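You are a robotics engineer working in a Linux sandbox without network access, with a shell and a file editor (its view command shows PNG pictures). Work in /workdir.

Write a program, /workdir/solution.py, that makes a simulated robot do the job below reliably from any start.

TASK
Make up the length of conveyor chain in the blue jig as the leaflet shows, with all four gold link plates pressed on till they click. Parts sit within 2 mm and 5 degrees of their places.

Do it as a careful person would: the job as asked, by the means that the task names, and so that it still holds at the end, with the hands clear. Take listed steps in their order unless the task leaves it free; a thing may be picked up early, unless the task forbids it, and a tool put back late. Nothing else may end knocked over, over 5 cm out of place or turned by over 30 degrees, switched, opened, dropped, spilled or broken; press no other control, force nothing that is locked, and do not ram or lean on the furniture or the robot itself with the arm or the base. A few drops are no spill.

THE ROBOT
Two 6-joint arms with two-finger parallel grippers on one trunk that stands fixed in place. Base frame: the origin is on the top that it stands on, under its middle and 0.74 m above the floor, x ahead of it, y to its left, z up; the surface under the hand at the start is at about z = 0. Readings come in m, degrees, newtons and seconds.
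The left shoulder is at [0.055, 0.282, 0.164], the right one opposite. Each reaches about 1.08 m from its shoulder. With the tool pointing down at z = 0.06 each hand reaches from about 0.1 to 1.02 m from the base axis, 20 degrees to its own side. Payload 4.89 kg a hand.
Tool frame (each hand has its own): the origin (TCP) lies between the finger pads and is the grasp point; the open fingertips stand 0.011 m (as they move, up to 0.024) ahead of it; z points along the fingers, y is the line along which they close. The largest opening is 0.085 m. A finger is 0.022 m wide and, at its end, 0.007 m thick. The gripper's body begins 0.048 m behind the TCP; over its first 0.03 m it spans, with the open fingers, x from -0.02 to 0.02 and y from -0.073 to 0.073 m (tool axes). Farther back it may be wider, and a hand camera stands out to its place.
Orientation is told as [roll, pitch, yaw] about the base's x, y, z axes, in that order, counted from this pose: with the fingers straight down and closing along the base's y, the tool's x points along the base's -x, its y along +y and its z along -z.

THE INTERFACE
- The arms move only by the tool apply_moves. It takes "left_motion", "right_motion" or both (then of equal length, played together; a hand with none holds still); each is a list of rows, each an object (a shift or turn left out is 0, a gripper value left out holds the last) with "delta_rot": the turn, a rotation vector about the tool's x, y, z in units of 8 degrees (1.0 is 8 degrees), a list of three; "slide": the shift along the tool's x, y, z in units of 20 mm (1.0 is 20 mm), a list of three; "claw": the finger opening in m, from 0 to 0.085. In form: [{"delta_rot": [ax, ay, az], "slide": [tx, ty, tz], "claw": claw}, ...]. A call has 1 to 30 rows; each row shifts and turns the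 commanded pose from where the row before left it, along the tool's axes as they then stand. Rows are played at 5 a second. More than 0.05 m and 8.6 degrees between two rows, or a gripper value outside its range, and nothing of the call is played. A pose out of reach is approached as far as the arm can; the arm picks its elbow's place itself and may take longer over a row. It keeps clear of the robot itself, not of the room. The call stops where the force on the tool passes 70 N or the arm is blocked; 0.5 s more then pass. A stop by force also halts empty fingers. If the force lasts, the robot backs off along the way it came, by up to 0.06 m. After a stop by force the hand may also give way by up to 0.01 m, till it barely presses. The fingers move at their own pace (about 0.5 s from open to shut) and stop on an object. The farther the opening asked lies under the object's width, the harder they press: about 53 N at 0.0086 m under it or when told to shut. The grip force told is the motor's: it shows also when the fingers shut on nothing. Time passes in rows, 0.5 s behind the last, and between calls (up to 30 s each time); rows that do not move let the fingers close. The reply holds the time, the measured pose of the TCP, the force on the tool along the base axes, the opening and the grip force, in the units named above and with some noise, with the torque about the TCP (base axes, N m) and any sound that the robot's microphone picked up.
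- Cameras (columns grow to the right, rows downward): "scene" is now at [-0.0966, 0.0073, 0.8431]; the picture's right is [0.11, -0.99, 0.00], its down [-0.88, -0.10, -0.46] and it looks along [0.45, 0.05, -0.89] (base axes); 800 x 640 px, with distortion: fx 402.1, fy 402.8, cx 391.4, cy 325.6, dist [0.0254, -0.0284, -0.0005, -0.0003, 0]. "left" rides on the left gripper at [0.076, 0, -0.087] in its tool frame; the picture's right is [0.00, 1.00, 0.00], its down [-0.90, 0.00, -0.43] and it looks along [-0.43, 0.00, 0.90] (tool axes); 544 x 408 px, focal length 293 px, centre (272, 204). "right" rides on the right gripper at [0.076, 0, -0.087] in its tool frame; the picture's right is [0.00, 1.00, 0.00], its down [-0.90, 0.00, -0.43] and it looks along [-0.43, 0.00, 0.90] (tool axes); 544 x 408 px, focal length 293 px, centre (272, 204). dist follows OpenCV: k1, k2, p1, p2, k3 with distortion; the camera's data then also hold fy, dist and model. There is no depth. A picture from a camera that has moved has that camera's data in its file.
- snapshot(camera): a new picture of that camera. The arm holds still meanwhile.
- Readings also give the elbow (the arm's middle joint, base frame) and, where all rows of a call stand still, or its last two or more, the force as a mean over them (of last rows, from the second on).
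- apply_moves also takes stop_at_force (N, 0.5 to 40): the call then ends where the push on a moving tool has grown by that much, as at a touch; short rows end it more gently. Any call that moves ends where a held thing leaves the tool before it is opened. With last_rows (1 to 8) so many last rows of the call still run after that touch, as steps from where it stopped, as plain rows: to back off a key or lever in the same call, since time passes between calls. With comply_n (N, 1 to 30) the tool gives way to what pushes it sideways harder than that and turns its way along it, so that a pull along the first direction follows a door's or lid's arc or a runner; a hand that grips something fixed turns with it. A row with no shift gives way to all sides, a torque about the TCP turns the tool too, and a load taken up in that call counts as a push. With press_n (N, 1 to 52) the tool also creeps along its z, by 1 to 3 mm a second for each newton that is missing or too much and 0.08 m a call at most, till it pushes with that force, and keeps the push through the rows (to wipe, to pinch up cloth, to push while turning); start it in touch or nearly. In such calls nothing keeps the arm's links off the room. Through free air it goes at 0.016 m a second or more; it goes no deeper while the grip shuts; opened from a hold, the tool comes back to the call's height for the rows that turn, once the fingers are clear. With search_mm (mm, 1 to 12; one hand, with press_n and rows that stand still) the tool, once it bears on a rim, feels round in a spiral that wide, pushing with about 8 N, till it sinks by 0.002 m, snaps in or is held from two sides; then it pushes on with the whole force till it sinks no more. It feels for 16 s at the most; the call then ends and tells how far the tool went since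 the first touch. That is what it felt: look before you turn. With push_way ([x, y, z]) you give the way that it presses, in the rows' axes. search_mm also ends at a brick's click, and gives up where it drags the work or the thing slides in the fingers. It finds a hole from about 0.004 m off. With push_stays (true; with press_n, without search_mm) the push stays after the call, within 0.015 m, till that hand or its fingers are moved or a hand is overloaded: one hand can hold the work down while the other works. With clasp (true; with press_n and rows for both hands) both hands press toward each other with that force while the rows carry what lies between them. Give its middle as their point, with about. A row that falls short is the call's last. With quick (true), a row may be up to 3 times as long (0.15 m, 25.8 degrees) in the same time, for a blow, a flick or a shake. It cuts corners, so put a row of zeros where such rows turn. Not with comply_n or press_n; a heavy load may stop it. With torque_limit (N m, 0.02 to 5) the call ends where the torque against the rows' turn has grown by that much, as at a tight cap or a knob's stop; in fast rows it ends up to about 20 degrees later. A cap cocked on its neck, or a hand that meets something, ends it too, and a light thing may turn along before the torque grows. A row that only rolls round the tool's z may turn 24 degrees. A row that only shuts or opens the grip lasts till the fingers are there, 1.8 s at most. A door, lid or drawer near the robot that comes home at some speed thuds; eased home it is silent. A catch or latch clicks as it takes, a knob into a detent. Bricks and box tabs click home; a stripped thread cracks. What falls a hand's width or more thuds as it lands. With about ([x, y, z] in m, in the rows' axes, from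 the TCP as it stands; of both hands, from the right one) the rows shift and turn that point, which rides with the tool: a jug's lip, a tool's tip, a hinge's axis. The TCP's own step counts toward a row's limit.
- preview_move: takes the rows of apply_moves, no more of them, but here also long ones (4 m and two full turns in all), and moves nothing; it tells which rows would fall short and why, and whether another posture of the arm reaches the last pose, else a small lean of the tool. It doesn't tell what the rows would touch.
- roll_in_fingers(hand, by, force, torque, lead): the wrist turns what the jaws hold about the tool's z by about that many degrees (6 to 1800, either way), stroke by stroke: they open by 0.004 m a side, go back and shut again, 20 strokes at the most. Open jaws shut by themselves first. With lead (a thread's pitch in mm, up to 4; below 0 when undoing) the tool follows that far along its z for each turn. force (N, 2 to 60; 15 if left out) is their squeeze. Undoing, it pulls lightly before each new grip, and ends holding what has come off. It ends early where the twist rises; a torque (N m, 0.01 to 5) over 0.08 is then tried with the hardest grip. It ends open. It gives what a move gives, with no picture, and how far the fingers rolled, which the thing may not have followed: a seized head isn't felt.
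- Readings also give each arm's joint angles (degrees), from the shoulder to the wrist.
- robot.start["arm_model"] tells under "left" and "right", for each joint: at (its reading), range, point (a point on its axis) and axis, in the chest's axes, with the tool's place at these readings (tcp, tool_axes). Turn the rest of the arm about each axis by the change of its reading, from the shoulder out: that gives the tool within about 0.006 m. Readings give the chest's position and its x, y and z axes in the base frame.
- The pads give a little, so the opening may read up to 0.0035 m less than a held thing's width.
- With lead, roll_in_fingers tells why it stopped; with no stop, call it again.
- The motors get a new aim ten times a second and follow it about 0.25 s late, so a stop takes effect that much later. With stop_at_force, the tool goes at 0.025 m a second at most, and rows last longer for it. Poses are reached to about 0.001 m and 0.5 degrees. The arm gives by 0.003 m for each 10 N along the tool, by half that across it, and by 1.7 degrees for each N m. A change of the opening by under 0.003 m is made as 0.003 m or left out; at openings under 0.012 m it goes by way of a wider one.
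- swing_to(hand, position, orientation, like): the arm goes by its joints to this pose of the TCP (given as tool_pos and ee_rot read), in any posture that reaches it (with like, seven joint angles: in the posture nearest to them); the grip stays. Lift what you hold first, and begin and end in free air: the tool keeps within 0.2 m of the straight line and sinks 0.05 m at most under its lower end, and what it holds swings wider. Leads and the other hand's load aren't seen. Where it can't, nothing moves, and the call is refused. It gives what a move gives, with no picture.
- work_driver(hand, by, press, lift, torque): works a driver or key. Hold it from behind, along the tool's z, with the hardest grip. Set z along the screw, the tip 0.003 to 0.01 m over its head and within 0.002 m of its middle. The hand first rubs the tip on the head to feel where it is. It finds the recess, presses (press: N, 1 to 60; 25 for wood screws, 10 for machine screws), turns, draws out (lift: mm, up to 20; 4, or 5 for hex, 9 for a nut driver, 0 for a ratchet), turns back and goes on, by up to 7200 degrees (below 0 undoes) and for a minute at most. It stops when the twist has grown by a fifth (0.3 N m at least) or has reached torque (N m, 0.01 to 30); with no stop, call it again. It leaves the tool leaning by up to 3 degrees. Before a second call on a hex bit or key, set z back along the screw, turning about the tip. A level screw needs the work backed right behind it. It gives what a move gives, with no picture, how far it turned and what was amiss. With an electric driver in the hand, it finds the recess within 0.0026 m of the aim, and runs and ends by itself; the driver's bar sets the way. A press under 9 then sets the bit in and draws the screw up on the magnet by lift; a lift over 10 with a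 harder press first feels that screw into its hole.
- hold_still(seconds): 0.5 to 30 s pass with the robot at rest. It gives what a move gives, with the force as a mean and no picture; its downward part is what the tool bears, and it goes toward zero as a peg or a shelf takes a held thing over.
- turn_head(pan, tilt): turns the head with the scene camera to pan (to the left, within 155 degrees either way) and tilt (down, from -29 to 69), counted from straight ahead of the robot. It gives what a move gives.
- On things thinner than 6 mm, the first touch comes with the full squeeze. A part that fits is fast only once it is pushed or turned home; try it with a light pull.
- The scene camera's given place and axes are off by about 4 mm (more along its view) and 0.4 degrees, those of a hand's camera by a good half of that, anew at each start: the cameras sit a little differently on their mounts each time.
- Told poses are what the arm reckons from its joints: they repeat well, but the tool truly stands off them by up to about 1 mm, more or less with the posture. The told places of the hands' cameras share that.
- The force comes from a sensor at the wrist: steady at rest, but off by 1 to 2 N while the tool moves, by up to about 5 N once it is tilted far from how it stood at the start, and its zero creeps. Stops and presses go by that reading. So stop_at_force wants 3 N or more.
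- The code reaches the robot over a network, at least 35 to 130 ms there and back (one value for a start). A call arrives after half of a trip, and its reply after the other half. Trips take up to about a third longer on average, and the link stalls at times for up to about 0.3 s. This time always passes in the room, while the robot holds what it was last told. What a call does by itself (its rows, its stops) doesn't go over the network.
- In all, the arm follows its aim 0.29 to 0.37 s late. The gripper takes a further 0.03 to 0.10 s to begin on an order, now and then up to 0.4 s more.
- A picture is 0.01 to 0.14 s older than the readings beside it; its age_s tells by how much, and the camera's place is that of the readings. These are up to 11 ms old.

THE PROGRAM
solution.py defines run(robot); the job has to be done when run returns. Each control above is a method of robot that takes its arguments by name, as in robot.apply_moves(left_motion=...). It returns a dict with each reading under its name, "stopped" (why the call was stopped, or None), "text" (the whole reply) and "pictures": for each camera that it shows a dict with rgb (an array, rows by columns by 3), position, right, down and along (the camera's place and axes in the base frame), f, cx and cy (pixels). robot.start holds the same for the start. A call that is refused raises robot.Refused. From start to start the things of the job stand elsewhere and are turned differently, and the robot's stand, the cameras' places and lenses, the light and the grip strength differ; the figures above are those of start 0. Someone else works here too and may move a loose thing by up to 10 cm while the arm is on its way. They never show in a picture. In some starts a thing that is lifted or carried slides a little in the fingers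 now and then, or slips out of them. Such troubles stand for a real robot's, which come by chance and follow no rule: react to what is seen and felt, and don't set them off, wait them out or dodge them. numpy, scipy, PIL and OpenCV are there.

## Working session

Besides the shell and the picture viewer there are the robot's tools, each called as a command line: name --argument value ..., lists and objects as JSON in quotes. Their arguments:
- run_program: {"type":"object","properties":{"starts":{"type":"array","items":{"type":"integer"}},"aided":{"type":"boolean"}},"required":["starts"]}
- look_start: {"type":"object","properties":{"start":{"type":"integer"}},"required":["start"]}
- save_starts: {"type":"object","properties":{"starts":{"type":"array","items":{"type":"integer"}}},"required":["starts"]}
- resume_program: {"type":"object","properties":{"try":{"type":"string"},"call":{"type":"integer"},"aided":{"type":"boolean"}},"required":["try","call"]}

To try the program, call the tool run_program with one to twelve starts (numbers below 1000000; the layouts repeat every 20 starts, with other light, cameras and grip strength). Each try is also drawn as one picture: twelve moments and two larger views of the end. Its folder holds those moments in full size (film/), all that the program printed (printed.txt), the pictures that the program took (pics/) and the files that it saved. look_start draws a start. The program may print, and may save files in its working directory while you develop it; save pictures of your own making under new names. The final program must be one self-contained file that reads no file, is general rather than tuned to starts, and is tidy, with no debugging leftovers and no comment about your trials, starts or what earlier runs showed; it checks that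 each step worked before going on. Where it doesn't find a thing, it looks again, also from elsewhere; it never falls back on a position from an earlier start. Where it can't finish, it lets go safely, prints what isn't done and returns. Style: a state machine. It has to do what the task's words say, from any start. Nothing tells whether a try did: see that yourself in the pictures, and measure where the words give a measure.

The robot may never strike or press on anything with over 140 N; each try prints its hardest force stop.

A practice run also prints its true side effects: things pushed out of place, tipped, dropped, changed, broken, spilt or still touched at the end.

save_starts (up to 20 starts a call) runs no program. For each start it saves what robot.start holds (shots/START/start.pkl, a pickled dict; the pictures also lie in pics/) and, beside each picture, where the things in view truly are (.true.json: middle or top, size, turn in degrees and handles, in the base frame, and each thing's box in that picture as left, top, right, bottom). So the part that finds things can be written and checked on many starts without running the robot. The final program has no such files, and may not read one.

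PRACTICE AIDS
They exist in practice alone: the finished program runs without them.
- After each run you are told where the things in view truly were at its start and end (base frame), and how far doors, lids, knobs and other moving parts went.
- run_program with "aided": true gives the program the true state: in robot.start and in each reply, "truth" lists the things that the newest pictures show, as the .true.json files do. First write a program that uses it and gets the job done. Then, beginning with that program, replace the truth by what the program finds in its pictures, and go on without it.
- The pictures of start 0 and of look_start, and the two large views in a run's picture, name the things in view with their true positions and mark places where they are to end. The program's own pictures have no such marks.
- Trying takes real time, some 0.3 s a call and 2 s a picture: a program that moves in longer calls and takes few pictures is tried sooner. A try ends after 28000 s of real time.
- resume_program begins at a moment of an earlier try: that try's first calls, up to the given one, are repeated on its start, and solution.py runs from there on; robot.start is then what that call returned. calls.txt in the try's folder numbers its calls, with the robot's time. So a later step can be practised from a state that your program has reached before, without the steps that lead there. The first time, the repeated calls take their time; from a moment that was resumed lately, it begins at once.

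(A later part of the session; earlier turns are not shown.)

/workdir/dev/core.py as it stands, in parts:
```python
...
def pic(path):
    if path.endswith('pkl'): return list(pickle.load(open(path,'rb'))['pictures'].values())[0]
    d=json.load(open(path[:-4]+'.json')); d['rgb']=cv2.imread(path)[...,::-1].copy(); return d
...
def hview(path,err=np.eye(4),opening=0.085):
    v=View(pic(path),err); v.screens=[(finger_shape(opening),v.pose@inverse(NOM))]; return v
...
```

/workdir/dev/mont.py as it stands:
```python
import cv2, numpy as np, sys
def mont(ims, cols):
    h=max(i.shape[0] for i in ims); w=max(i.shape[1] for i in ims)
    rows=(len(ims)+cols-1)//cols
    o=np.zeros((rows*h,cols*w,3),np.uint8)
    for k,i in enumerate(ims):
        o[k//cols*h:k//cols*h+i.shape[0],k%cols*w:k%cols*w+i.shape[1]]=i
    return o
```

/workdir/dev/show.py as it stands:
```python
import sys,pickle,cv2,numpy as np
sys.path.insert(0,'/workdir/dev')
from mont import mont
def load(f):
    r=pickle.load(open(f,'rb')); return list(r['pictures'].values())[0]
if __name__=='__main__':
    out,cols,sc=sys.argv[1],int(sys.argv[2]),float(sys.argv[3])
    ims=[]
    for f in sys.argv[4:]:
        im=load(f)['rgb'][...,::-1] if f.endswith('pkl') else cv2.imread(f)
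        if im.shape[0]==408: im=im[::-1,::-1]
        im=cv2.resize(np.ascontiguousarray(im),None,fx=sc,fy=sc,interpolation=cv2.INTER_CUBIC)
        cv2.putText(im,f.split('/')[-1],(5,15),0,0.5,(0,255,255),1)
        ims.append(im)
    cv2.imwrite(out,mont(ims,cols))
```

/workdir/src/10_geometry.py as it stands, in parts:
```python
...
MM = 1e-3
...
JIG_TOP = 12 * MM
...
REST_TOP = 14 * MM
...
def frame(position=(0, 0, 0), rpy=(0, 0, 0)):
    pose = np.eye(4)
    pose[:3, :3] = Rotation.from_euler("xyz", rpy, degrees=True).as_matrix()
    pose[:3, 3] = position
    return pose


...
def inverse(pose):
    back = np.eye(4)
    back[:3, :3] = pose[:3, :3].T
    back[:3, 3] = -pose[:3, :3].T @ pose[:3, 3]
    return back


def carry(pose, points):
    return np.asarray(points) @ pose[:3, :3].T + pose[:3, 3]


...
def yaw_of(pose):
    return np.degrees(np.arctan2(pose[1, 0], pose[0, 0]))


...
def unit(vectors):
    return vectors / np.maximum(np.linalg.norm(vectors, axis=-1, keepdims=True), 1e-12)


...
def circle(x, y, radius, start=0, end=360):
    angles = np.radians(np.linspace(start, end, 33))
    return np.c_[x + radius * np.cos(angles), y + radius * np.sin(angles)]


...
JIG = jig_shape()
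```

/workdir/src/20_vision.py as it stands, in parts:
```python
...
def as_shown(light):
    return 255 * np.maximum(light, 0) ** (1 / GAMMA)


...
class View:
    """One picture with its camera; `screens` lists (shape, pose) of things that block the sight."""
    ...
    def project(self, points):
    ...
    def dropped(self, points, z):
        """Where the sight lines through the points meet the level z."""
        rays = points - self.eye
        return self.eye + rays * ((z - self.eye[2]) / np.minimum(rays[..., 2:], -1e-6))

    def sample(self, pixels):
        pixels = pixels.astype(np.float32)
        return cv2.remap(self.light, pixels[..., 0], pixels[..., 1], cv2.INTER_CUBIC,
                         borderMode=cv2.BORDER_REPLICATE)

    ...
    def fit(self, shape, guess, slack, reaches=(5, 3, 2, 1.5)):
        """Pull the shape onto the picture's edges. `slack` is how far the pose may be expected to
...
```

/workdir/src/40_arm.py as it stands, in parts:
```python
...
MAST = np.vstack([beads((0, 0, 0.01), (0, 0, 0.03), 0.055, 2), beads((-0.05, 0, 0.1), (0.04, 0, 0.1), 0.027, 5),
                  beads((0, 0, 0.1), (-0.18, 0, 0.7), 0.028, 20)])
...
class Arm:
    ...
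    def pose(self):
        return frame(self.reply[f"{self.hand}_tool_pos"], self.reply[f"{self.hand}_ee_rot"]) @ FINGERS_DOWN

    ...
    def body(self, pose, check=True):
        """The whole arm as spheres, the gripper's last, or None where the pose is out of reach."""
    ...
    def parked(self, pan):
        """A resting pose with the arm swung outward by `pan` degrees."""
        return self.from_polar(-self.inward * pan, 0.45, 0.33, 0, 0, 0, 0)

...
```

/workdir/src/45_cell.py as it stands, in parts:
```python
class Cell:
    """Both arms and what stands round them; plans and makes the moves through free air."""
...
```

run_program --starts '[1,2,3,4]'

```text
start 1: the program ran to its end; ended at 24 s after 11 calls; force stops 0; side effects: none; picture: runs/005_start1/film.png
truly, at the start (base frame, m): roller link middle [0.37, 0.408, 0.014], turned 118.0 degrees; roller link middle [0.167, 0.185, 0.014], turned 86.0 degrees; roller link middle [0.172, 0.081, 0.014], turned 139.0 degrees; roller link middle [0.057, 0.242, 0.014], turned -32.0 degrees; roller link middle [0.475, 0.146, 0.014], turned 179.0 degrees; carrier link middle [0.224, -0.318, 0.02], turned -155.0 degrees; pin link middle [0.189, -0.061, 0.02], turned 101.0 degrees; carrier link middle [0.36, -0.378, 0.02], turned -86.0 degrees; pin link middle [0.445, -0.237, 0.02], turned -102.0 degrees; link plate middle [0.456, 0.064, 0.016], turned 7.0 degrees; link plate middle [0.464, 0.007, 0.016], turned 7.0 degrees; link plate middle [0.471, -0.051, 0.016], turned 7.0 degrees; link plate middle [0.478, -0.108, 0.016], turned 7.0 degrees; leaflet middle [0.695, 0.122, 0.133], turned -85.0 degrees; plate rest middle [0.467, -0.022, 0.007], turned -83.0 degrees
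truly, at the end (base frame, m): roller link middle [0.37, 0.408, 0.014], turned 118.0 degrees; roller link middle [0.167, 0.185, 0.014], turned 86.0 degrees; roller link middle [0.172, 0.081, 0.014], turned 139.0 degrees; roller link middle [0.057, 0.242, 0.014], turned -32.0 degrees; roller link middle [0.475, 0.146, 0.014], turned 179.0 degrees; carrier link middle [0.224, -0.318, 0.02], turned -155.0 degrees; pin link middle [0.189, -0.061, 0.02], turned 101.0 degrees; carrier link middle [0.36, -0.378, 0.02], turned -86.0 degrees; pin link middle [0.445, -0.237, 0.02], turned -102.0 degrees; link plate middle [0.456, 0.064, 0.016], turned 7.0 degrees; link plate middle [0.464, 0.007, 0.016], turned 7.0 degrees; link plate middle [0.471, -0.051, 0.016], turned 7.0 degrees; link plate middle [0.478, -0.108, 0.016], turned 7.0 degrees

start 2: the program ran to its end; ended at 21 s after 10 calls; force stops 0; side effects: none; picture: runs/005_start2/film.png
truly, at the start (base frame, m): roller link middle [0.524, 0.293, 0.014], turned -9.0 degrees; roller link middle [0.144, -0.082, 0.014], turned 171.0 degrees; roller link middle [0.238, 0.055, 0.014], turned 126.0 degrees; roller link middle [0.314, 0.3, 0.014], turned 158.0 degrees; roller link middle [0.488, 0.169, 0.014], turned 61.0 degrees; carrier link middle [0.375, -0.268, 0.02], turned 94.0 degrees; pin link middle [0.459, -0.299, 0.02], turned 86.0 degrees; carrier link middle [0.322, -0.401, 0.02], turned 60.0 degrees; pin link middle [0.244, -0.132, 0.02], turned 77.0 degrees; link plate middle [0.443, 0.04, 0.016], turned 2.0 degrees; link plate middle [0.445, -0.018, 0.016], turned 2.0 degrees; link plate middle [0.447, -0.076, 0.016], turned 2.0 degrees; link plate middle [0.449, -0.134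, 0.016], turned 2.0 degrees; leaflet middle [0.647, -0.054, 0.133], turned -92.0 degrees; plate rest middle [0.446, -0.047, 0.007], turned -88.0 degrees
truly, at the end (base frame, m): roller link middle [0.524, 0.293, 0.014], turned -9.0 degrees; roller link middle [0.144, -0.082, 0.014], turned 171.0 degrees; roller link middle [0.238, 0.055, 0.014], turned 126.0 degrees; roller link middle [0.314, 0.3, 0.014], turned 158.0 degrees; roller link middle [0.488, 0.169, 0.014], turned 61.0 degrees; carrier link middle [0.375, -0.268, 0.02], turned 94.0 degrees; pin link middle [0.459, -0.299, 0.02], turned 86.0 degrees; carrier link middle [0.322, -0.401, 0.02], turned 60.0 degrees; pin link middle [0.244, -0.132, 0.02], turned 77.0 degrees; link plate middle [0.443, 0.04, 0.016], turned 2.0 degrees; link plate middle [0.445, -0.018, 0.016], turned 2.0 degrees; link plate middle [0.447, -0.076, 0.016], turned 2.0 degrees; link plate middle [0.449, -0.134, 0.016], turned 2.0 degrees

start 3: the program ran to its end; ended at 19 s after 10 calls; force stops 0; side effects: none; picture: runs/005_start3/film.png
truly, at the start (base frame, m): roller link middle [0.265, 0.327, 0.014], turned 100.0 degrees; roller link middle [0.357, 0.274, 0.014], turned 31.0 degrees; roller link middle [0.308, 0.198, 0.014], turned -177.0 degrees; roller link middle [0.217, 0.003, 0.014], turned -162.0 degrees; roller link middle [0.451, 0.219, 0.014], turned 51.0 degrees; carrier link middle [0.508, -0.455, 0.02], turned 42.0 degrees; pin link middle [0.172, -0.284, 0.02], turned -62.0 degrees; carrier link middle [0.299, -0.318, 0.02], turned -137.0 degrees; pin link middle [0.419, -0.369, 0.02], turned 176.0 degrees; link plate middle [0.451, 0.127, 0.016], turned 8.0 degrees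; link plate middle [0.459, 0.07, 0.016], turned 8.0 degrees; link plate middle [0.467, 0.012, 0.016], turned 8.0 degrees; link plate middle [0.474, -0.045, 0.016], turned 8.0 degrees; leaflet middle [0.662, -0.024, 0.133], turned -99.0 degrees; plate rest middle [0.463, 0.041, 0.007], turned -82.0 degrees
truly, at the end (base frame, m): roller link middle [0.265, 0.327, 0.014], turned 100.0 degrees; roller link middle [0.357, 0.274, 0.014], turned 31.0 degrees; roller link middle [0.308, 0.198, 0.014], turned -177.0 degrees; roller link middle [0.217, 0.003, 0.014], turned -162.0 degrees; roller link middle [0.451, 0.219, 0.014], turned 51.0 degrees; carrier link middle [0.508, -0.455, 0.02], turned 42.0 degrees; pin link middle [0.172, -0.284, 0.02], turned -62.0 degrees; carrier link middle [0.299, -0.318, 0.02], turned -137.0 degrees; pin link middle [0.419, -0.369, 0.02], turned 176.0 degrees; link plate middle [0.451, 0.127, 0.016], turned 8.0 degrees; link plate middle [0.459, 0.07, 0.016], turned 8.0 degrees; link plate middle [0.467, 0.012, 0.016], turned 8.0 degrees; link plate middle [0.474, -0.045, 0.016], turned 8.0 degrees

start 4: the program ran to its end; ended at 18 s after 9 calls; force stops 0; side effects: none; picture: runs/005_start4/film.png
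truly, at the start (base frame, m): roller link middle [0.265, 0.568, 0.014], turned -62.0 degrees; roller link middle [0.333, 0.395, 0.014], turned -25.0 degrees; roller link middle [0.096, 0.191, 0.014], turned 26.0 degrees; carrier link middle [0.342, -0.247, 0.02], turned 106.0 degrees; pin link middle [0.081, -0.137, 0.02], turned -27.0 degrees; carrier link middle [0.242, -0.139, 0.02], turned 113.0 degrees; pin link middle [0.093, -0.042, 0.02], turned 75.0 degrees; link plate middle [0.438, 0.257, 0.016], turned -5.0 degrees; link plate middle [0.433, 0.2, 0.016], turned -5.0 degrees; link plate middle [0.427, 0.142, 0.016], turned -5.0 degrees; link plate middle [0.422, 0.084, 0.016], turned -5.0 degrees
truly, at the end (base frame, m): roller link middle [0.265, 0.568, 0.014], turned -62.0 degrees; roller link middle [0.336, 0.469, 0.014], turned 83.0 degrees; roller link middle [0.18, 0.407, 0.014], turned -155.0 degrees; roller link middle [0.333, 0.395, 0.014], turned -25.0 degrees; roller link middle [0.096, 0.191, 0.014], turned 26.0 degrees; carrier link middle [0.342, -0.247, 0.02], turned 106.0 degrees; pin link middle [0.081, -0.137, 0.02], turned -27.0 degrees; carrier link middle [0.242, -0.139, 0.02], turned 113.0 degrees; pin link middle [0.093, -0.042, 0.02], turned 75.0 degrees; link plate middle [0.438, 0.257, 0.016], turned -5.0 degrees; link plate middle [0.433, 0.2, 0.016], turned -5.0 degrees; link plate middle [0.427, 0.142, 0.016], turned -5.0 degrees; link plate middle [0.422, 0.084, 0.016], turned -5.0 degrees
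```

```bash
cd /workdir; ls runs/005_start1 runs/005_start1/pics runs/005_start1/film; cat runs/005_start1/calls.txt | cut -c1-200; python dev/show.py dev/a.png 2 1.0 $(for n in 1 2 3 4; do ls runs/005_start$n/pics/*_scene.png | tail -1; done)
```

```text
runs/005_start1:
calls.txt
film
film.png
pics
printed.txt
solution.py

runs/005_start1/film:
00_0s.png
01_0s.png
02_9s.png
03_9s.png
04_9s.png
05_19s.png
06_19s.png
07_24s.png
08_24s.png
09_24s.png
10_24s.png
11_24s.png

runs/005_start1/pics:
000_left.json
000_left.png
000_right.json
000_right.png
000_scene.json
000_scene.png
011_scene.json
011_scene.png
012_right.json
012_right.png
013_left.json
013_left.png
1 1.4 s apply_moves
2 2.5 s apply_moves
3 9.3 s apply_moves
4 11.4 s apply_moves
5 12.5 s apply_moves
6 19.4 s apply_moves
7 22.9 s apply_moves
8 24.0 s turn_head
9 24.0 s snapshot
10 24.1 s snapshot
11 24.2 s snapshot
```

View /workdir/dev/a.png

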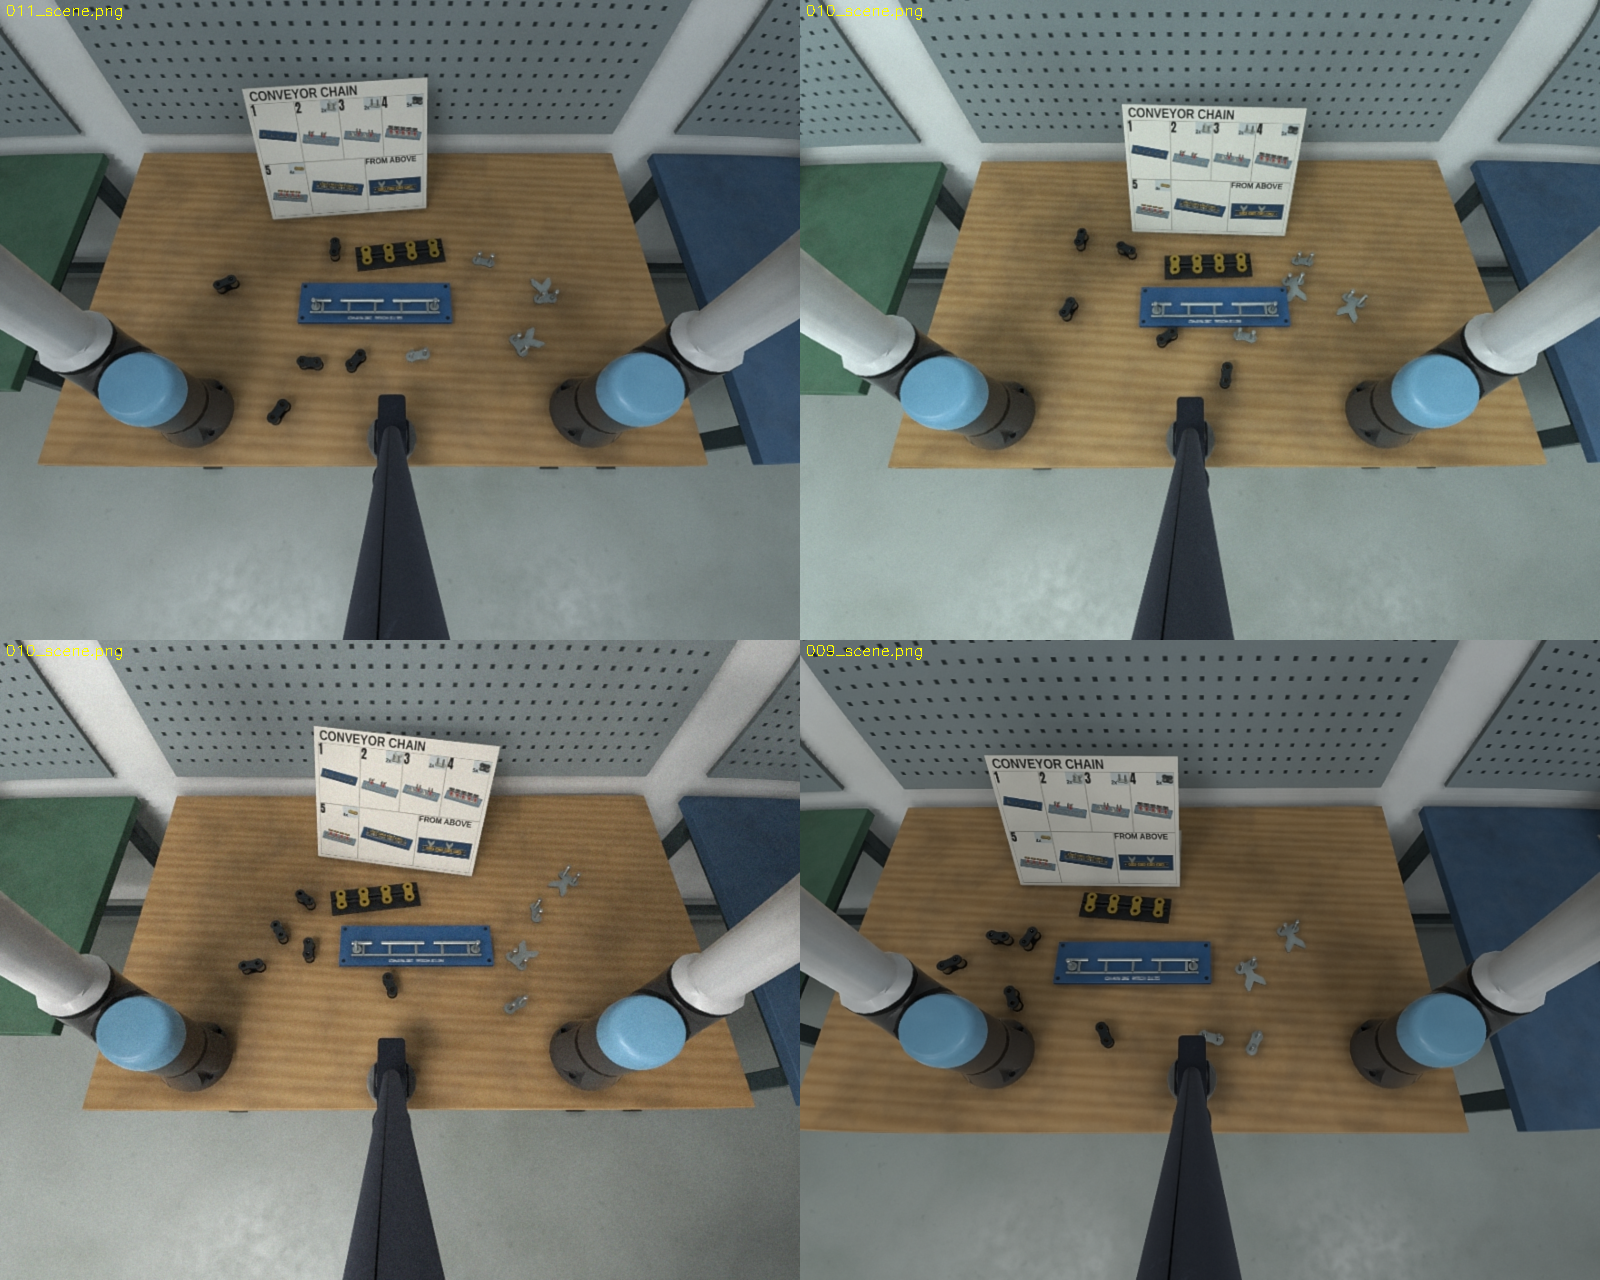

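View /workdir/runs/005_start4/film.png

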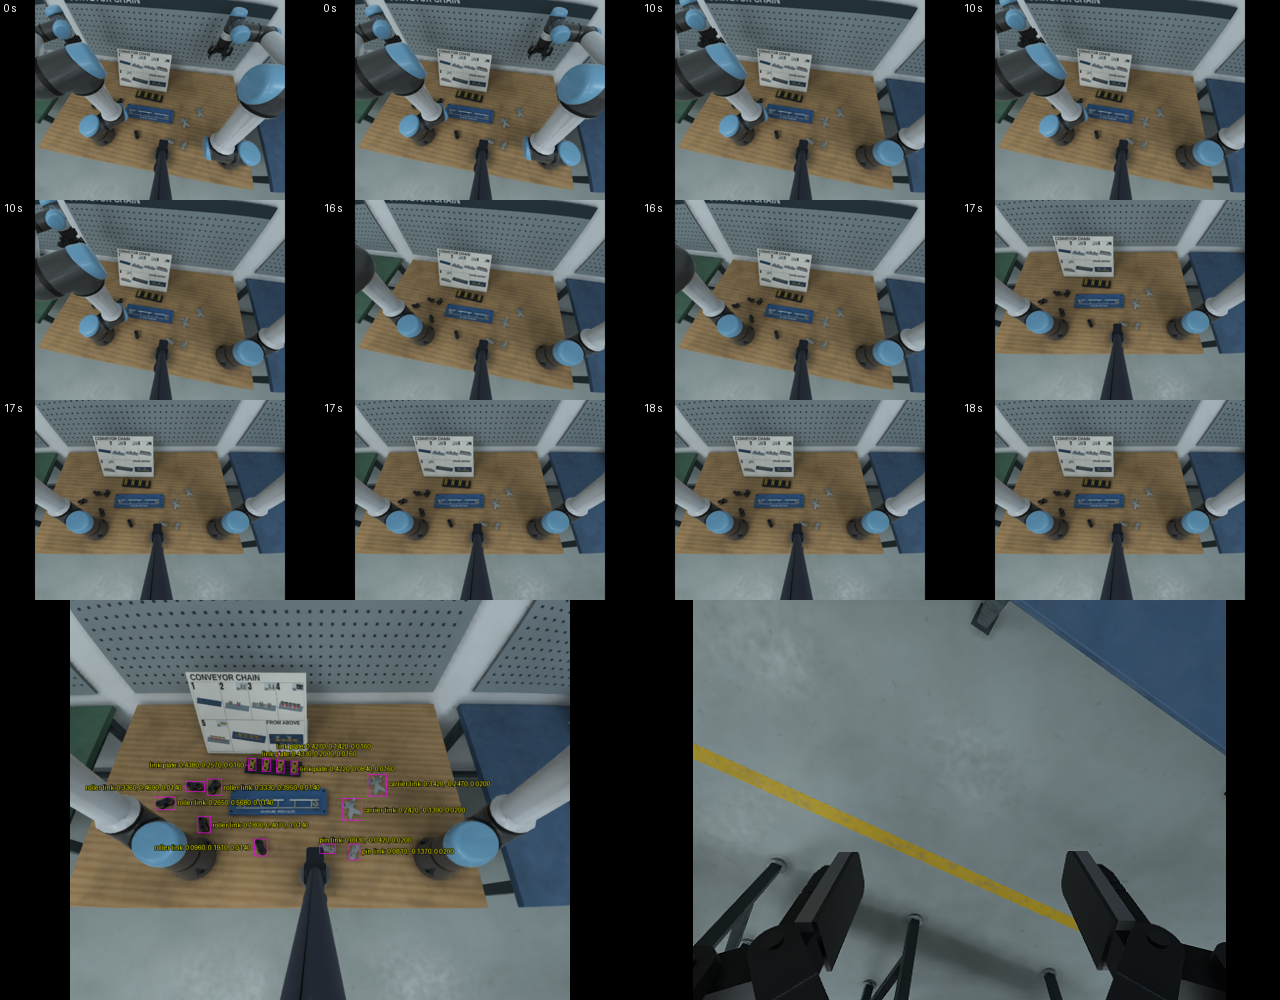

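```bash
cd /workdir; cat > src/30_scene.py <<'E'

# ---------------------------------------------------------------------------------- survey

def disc(diameter):
    return cv2.getStructuringElement(cv2.MORPH_ELLIPSE, (diameter, diameter))


def opened(mask, diameter):
    return cv2.morphologyEx(mask.astype(np.uint8), cv2.MORPH_OPEN, disc(diameter)) > 0


def closed(mask, diameter):
    return cv2.morphologyEx(mask.astype(np.uint8), cv2.MORPH_CLOSE, disc(diameter)) > 0


def grown(mask, diameter):
    return cv2.dilate(mask.astype(np.uint8), disc(diameter)) > 0


def patches(mask, least):
    """The mask's connected patches of at least so many cells, largest first."""
    _, labels, stats, _ = cv2.connectedComponentsWithStats(mask.astype(np.uint8))
    areas = stats[1:, cv2.CC_STAT_AREA]
    return [labels == label + 1 for label in np.argsort(-areas) if areas[label] >= least]


def hull_of(mask):
    hull = np.zeros(mask.shape, np.uint8)
    cv2.fillConvexPoly(hull, cv2.convexHull(cv2.findNonZero(mask.astype(np.uint8))), 1)
    return hull > 0


@dataclass(eq=False)
class Lead:
    """A spot on the table where a part of about this kind seems to lie."""
    spot: np.ndarray
    kind: str
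    misses: int = 0


class TableMap:
    """A picture laid flat on the table and sorted by colour, with the wood as the reference."""
    CELL = 2 * MM

    def __init__(self, view, robot_spheres):
        self.view = view
        x, y = np.meshgrid(np.arange(-0.1, 1.0, self.CELL), np.arange(-0.9, 0.9, self.CELL), indexing="ij")
        self.grid = np.stack([x, y, np.zeros_like(x)], -1)
        pixels = view.project(self.grid)
        self.seen = ((pixels > 2) & (pixels < view.size - 3)).all(-1) & ((self.grid - view.eye) @ view.pose[:3, 2] > 0)
        rays = unit(self.grid[::2, ::2] - view.eye)
        hidden = np.zeros(rays.shape[:2], bool)
        for *centre, radius in robot_spheres:
            hidden |= rays @ (centre - view.eye) > np.sqrt(max(np.sum((centre - view.eye) ** 2) - radius ** 2, 0))
        self.seen &= ~np.kron(hidden, np.ones((2, 2), bool))[:x.shape[0], :x.shape[1]]
        red, green, blue = np.log(as_shown(cv2.GaussianBlur(view.sample(pixels), (0, 0), 0.6)) + 6).transpose(2, 0, 1)
        middle = self.seen & (x > 0.05) & (x < 0.55) & (np.abs(y) < 0.6)
        warmth, yellowness = red - blue, green - blue
        wood = np.percentile(warmth[middle], 65)
        self.warmth = warmth - wood
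        self.wood = self.seen & (np.abs(self.warmth) < 0.2)
        self.yellowness = yellowness - np.median(yellowness[middle & self.wood])
        share = cv2.blur(self.wood.astype(np.float32), (61, 61))
        near_wood = (cv2.blur(green * self.wood, (61, 61)) + 0.02 * np.median(green[middle & self.wood])) / (share + 0.02)
        self.brightness = green - near_wood
        self.gold = self.seen & (self.yellowness > 0.25)
        self.dark = self.seen & (self.brightness < -0.5) & (self.warmth < -0.15) & ~self.gold
        self.steel = self.seen & (self.warmth < -0.3) & (self.brightness > -0.35)
        self.table = hull_of(patches(opened(self.wood, 9), 1)[0])

    def jig_guesses(self):
        """Poses, either way round, of each blue patch that is as large as the jig."""
        blue = closed(self.table & self.seen & (self.warmth < -1.0), 9)
        for patch in patches(blue, 4000):
            (x, y), (a, b), angle = cv2.minAreaRect(self.grid[patch][:, :2].astype(np.float32) / MM)
            if 300 < max(a, b) < 440 and 80 < min(a, b) < 150:
                middle = self.view.dropped(np.array([x, y, 0]) * MM, JIG_TOP)
                for turn in (0, 180):
                    yield frame((*middle[:2], 0), (0, 0, angle + turn + 90 * (a < b))) @ frame((0, -0.014, 0))

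    def leaflet_patch(self):
        pale = self.table & self.seen & (self.warmth < -0.3) & (self.brightness > 0.15)
        return next(iter(patches(opened(closed(opened(pale, 3), 7), 15) | opened(pale, 3) & False, 3000)), None)

    def solids(self):
        """The wall behind the table and the leaflet, each as planes (outward normal, offset)."""
        found = [np.array([[-1, 0, 0, -self.grid[self.table][:, 0].max()]])]
        patch = self.leaflet_patch()
        if patch is not None:
            columns = np.flatnonzero(patch.any(0))
            foot = self.grid[patch.argmax(0)[columns], columns][:, :2]
            way = cv2.fitLine(foot[len(foot) // 4:-len(foot) // 4].astype(np.float32), cv2.DIST_L1, 0, 1e-4, 1e-4).ravel()
            front = np.sign(way[1]) * np.array([-way[1], way[0]])
            along = foot[np.abs((foot - way[2:]) @ front) < 0.015] @ way[:2]
            lean = unit(np.array([*front, 0.5]))
            found.append(np.array([[*lean, lean[:2] @ way[2:]], [0, 0, 1, 0.27],
                                   [*way[:2], 0, along.max() + 0.005], [*-way[:2], 0, 0.005 - along.min()]]))
        return found

    def leads(self, jig):
        """Where loose parts seem to lie, apart from the jig."""
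        free = self.table & ~grown(~self.table, 9)
        flat = carry(inverse(jig), self.view.dropped(self.grid, JIG_TOP / 2)) / MM
        free &= (np.abs(flat[..., 0]) > 191) | (np.abs(flat[..., 1] - 14) > 60)
        leaflet = self.leaflet_patch()
        if leaflet is not None:
            free &= ~grown(hull_of(leaflet), 7)
        off_rest = free.copy()
        for patch in patches(opened(closed((self.dark | self.gold) & free, 5), 25), 2000):
            off_rest &= ~grown(cv2.dilate(patch.astype(np.uint8), np.ones((9, 9))) & closed(self.dark | self.gold, 5), 7)
        found = []
        for mask, kind, level, area in ((closed(self.gold & free, 5), "link plate", REST_TOP, 330),
                                        (closed(opened(self.dark & off_rest, 2), 5), "roller link", 0.016, 500),
                                        (closed(opened(self.steel & off_rest, 3), 5), "pin link", 0.008, 750)):
            for patch in patches(opened(mask, 3), 70):
                spots = self.view.dropped(self.grid[patch], level)[:, :2].astype(np.float32)
                count = max(1, round(len(spots) / area))
                middles = cv2.kmeans(spots, count, None, (cv2.TERM_CRITERIA_MAX_ITER, 20, 0), 3, cv2.KMEANS_PP_CENTERS)[2]
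                forked = kind == "pin link" and len(spots) / count > 540
                found += [Lead(spot.astype(float), "carrier link" if forked else kind) for spot in middles]
                found[-1].area = len(spots)
        return found
E
cat > dev/t4.py <<'E'
from core import *
import time
class Fake:
    def __init__(s,n): s.start=pickle.load(open(f'/workdir/shots/{n}/start.pkl','rb'))
ims=[]
for run in sys.argv[1:]:
    n=int(run.split('start')[1])%20
    f=sorted(glob.glob(f'/workdir/runs/{run}/pics/*_scene.png'))[1]
    c=Cell(Fake(n)); t=time.time()
    v=View(pic(f)); sph=np.vstack([MAST]+[a.body(a.parked(150)) for a in c.arms]); sph[:,3]+=0.005
    m=TableMap(v,sph)
    fits=[v.fit(JIG,g,(10,10,.5,.2,.2,3)) for g in m.jig_guesses()]
    j=max(fits,key=lambda f:f.score)
    L=m.leads(j.pose); S=m.solids()
    print(run,[round(f.score,2) for f in fits],j.pose[:3,3]*1000,round(yaw_of(j.pose),2),round(time.time()-t,2))
    print('  ',[(l.kind[:3],*np.round(l.spot*1000).astype(int).tolist(),getattr(l,'area',0)) for l in L])
    im=np.clip(as_shown(v.sample(v.project(m.grid)))[...,::-1]*1.2,0,255).astype(np.uint8)
    im[~m.seen]//=3; im[m.dark&m.table]=(0,0,160); im[m.steel&m.table]=(255,200,0); im[m.gold&m.table]=(0,255,255)
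    im=np.ascontiguousarray(im)
    for z in (0.0,):
        for s in S:
            ins=((m.grid@s[:,:3].T-s[:,3]).max(-1)<0).astype(np.uint8); cv2.drawContours(im,cv2.findContours(ins,0,2)[0],-1,(255,0,255),1)
    for l in L: cv2.circle(im,(int((l.spot[1]+.9)/.002),int((l.spot[0]+.1)/.002)),18,{'rol':(0,0,255),'pin':(255,0,0),'car':(0,255,0),'lin':(255,255,255)}[l.kind[:3]],1)
    ims.append(np.ascontiguousarray(im[::-1,::-1]))
cv2.imwrite('/workdir/dev/a.png',mont(ims,2))
E
python dev/t4.py 005_start{1,2,3,4}
```

```text
005_start1 [0.55, 0.86] [317.13  40.2   -0.01] -89.84 0.5
   [('lin', 466, 66, 246), ('lin', 481, -50, 227), ('lin', 474, 7, 211), ('lin', 490, -108, 205), ('rol', 378, 411, 456), ('rol', 176, 186, 387), ('rol', 66, 243, 365), ('rol', 181, 83, 345), ('rol', 488, 149, 327), ('rol', 471, -124, 201), ('rol', 95, 0, 143), ('car', 361, -378, 822), ('car', 228, -312, 798), ('pin', 453, -237, 431), ('pin', 195, -61, 354)]
005_start2 [0.44, 0.83] [307.7  -57.25   0.24] -89.81 0.47
   [('lin', 449, -73, 227), ('lin', 444, 44, 217), ('lin', 450, -133, 213), ('lin', 446, -15, 212), ('rol', 432, -44, 0), ('rol', 432, 14, 0), ('rol', 435, -114, 0), ('rol', 424, 59, 2216), ('rol', 313, 307, 431), ('rol', 524, 301, 413), ('rol', 237, 60, 394), ('rol', 491, 178, 389), ('rol', 142, -79, 353), ('car', 380, -267, 887), ('car', 325, -405, 872), ('pin', 460, -299, 438), ('pin', 242, -132, 408), ('pin', 44, 611, 149)]
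005_start3 [0.52, 0.9] [311.79 -60.02   0.04] -89.89 0.48
   [('lin', 454, 129, 221), ('lin', 464, 70, 214), ('lin', 474, 12, 213), ('lin', 481, -45, 207), ('rol', 462, -30, 0), ('rol', 447, 97, 0), ('rol', 434, 141, 0), ('rol', 452, 40, 2221), ('rol', 455, 222, 412), ('rol', 268, 331, 374), ('rol', 222, 3, 365), ('rol', 313, 200, 354), ('rol', 362, 276, 315), ('car', 515, -461, 846), ('car', 297, -314, 783), ('pin', 422, -371, 393), ('pin', 174, -285, 347)]
005_start4 [0.5, 0.87] [266.39 139.57   0.24] -89.84 0.44
   [('lin', 449, 259, 253), ('lin', 433, 84, 234), ('lin', 439, 142, 231), ('lin', 444, 200, 218), ('rol', 422, 117, 0), ('rol', 427, 175, 0), ('rol', 429, 239, 0), ('rol', 417, 69, 2182), ('rol', 273, 572, 444), ('rol', 343, 398, 413), ('rol', 188, 410, 377), ('rol', 346, 475, 373), ('rol', 105, 192, 343), ('rol', 95, 0, 150), ('car', 355, -248, 824), ('car', 253, -139, 800), ('pin', 86, -139, 345), ('pin', 97, -47, 309)]
```

View /workdir/dev/a.png

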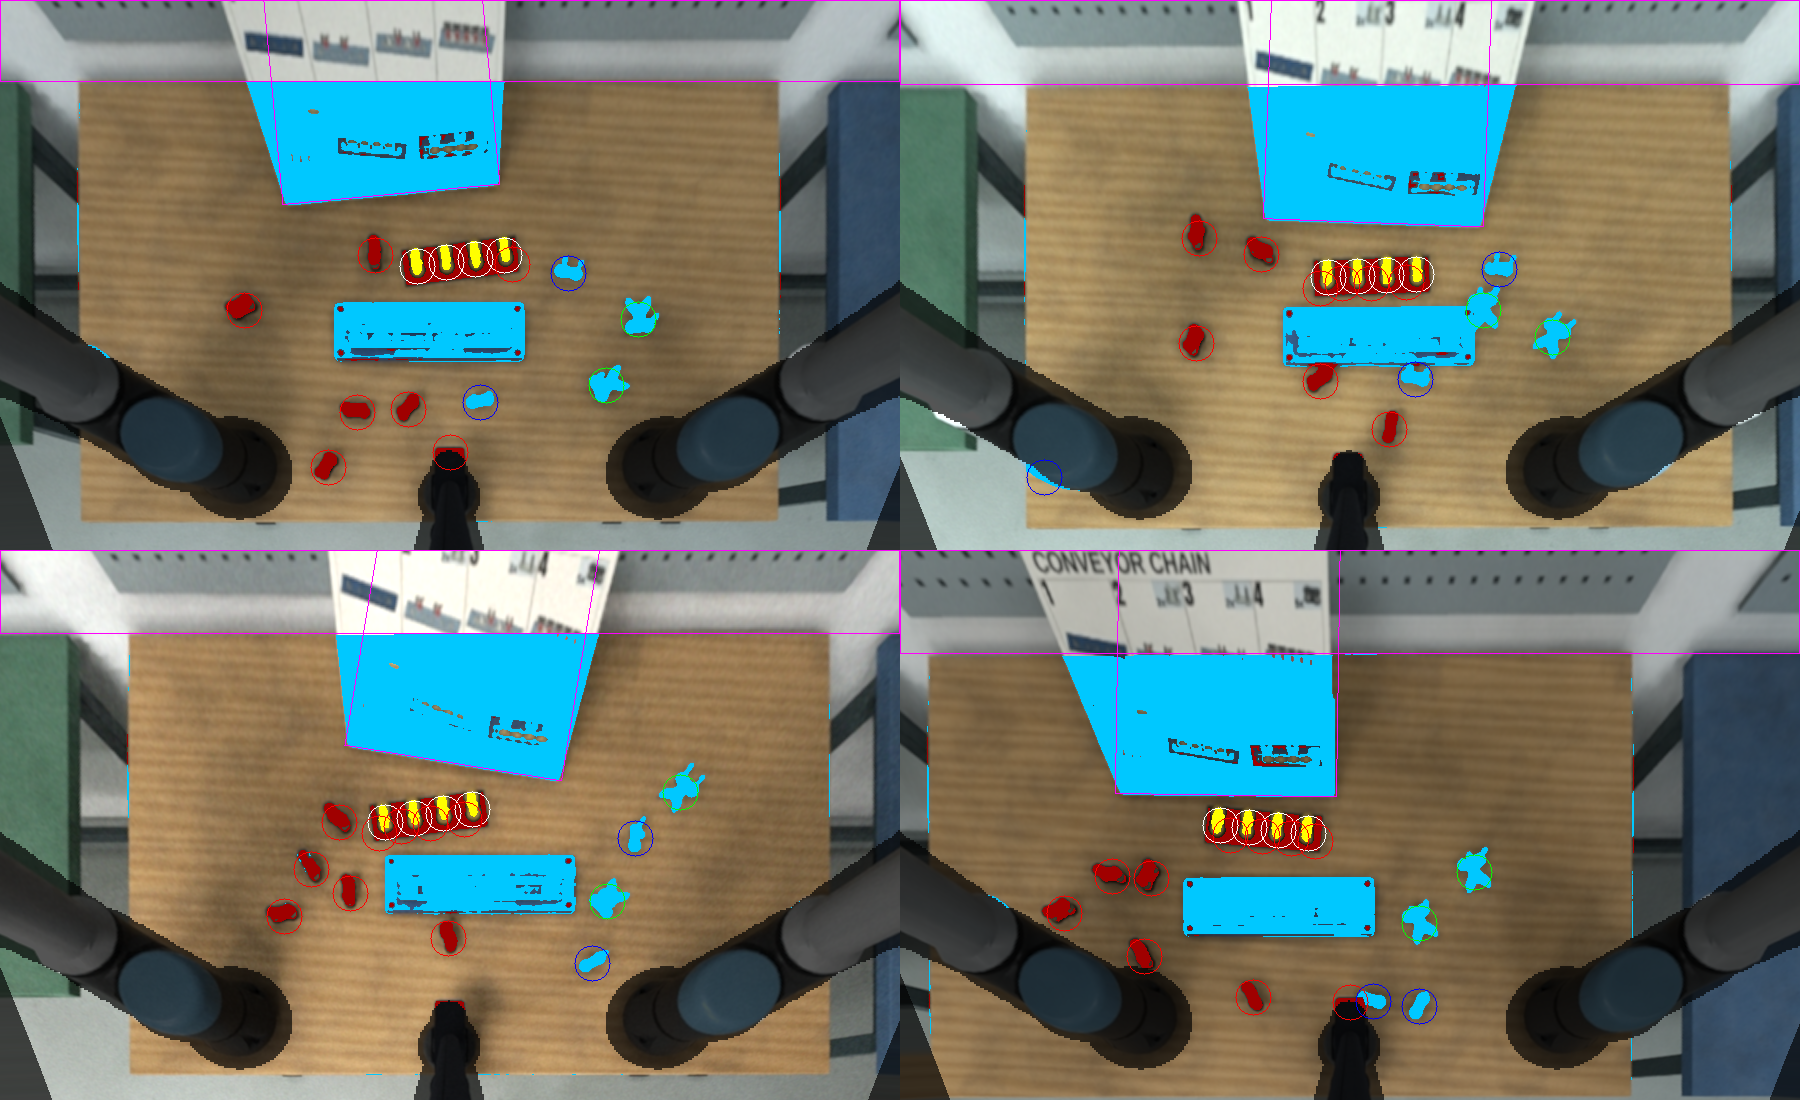

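```bash
cd /workdir; cat > dev/t5.py <<'E'
from core import *
ims=[]
for k in range(4):
    v=hview(f'/workdir/runs/004_start0/post{k}.pkl')
    im=cv2.resize(np.clip(v.image[...,::-1]*1.8,0,255).astype(np.uint8),None,fx=1.6,fy=1.6)
    def line(a,b,c):
        P=v.project(np.linspace(a,b,20))*1.6; cv2.polylines(im,[P.astype(np.int32)],False,c,1)
    for x in (0.0,0.05,0.1):
        line((x,0,0),(x,0,.2),(0,255,255))
    for z in (0,0.05,0.1,0.15,0.2):
        line((-.1,0,z),(.1,0,z),(0,255,0))
    line((0,0,.1),(-.18,0,.7),(255,0,255))
    ims.append(np.ascontiguousarray(im[::-1,::-1]))
cv2.imwrite('/workdir/dev/a.png',mont(ims,2))
E
python dev/t5.py
```

```text
(no output)
```

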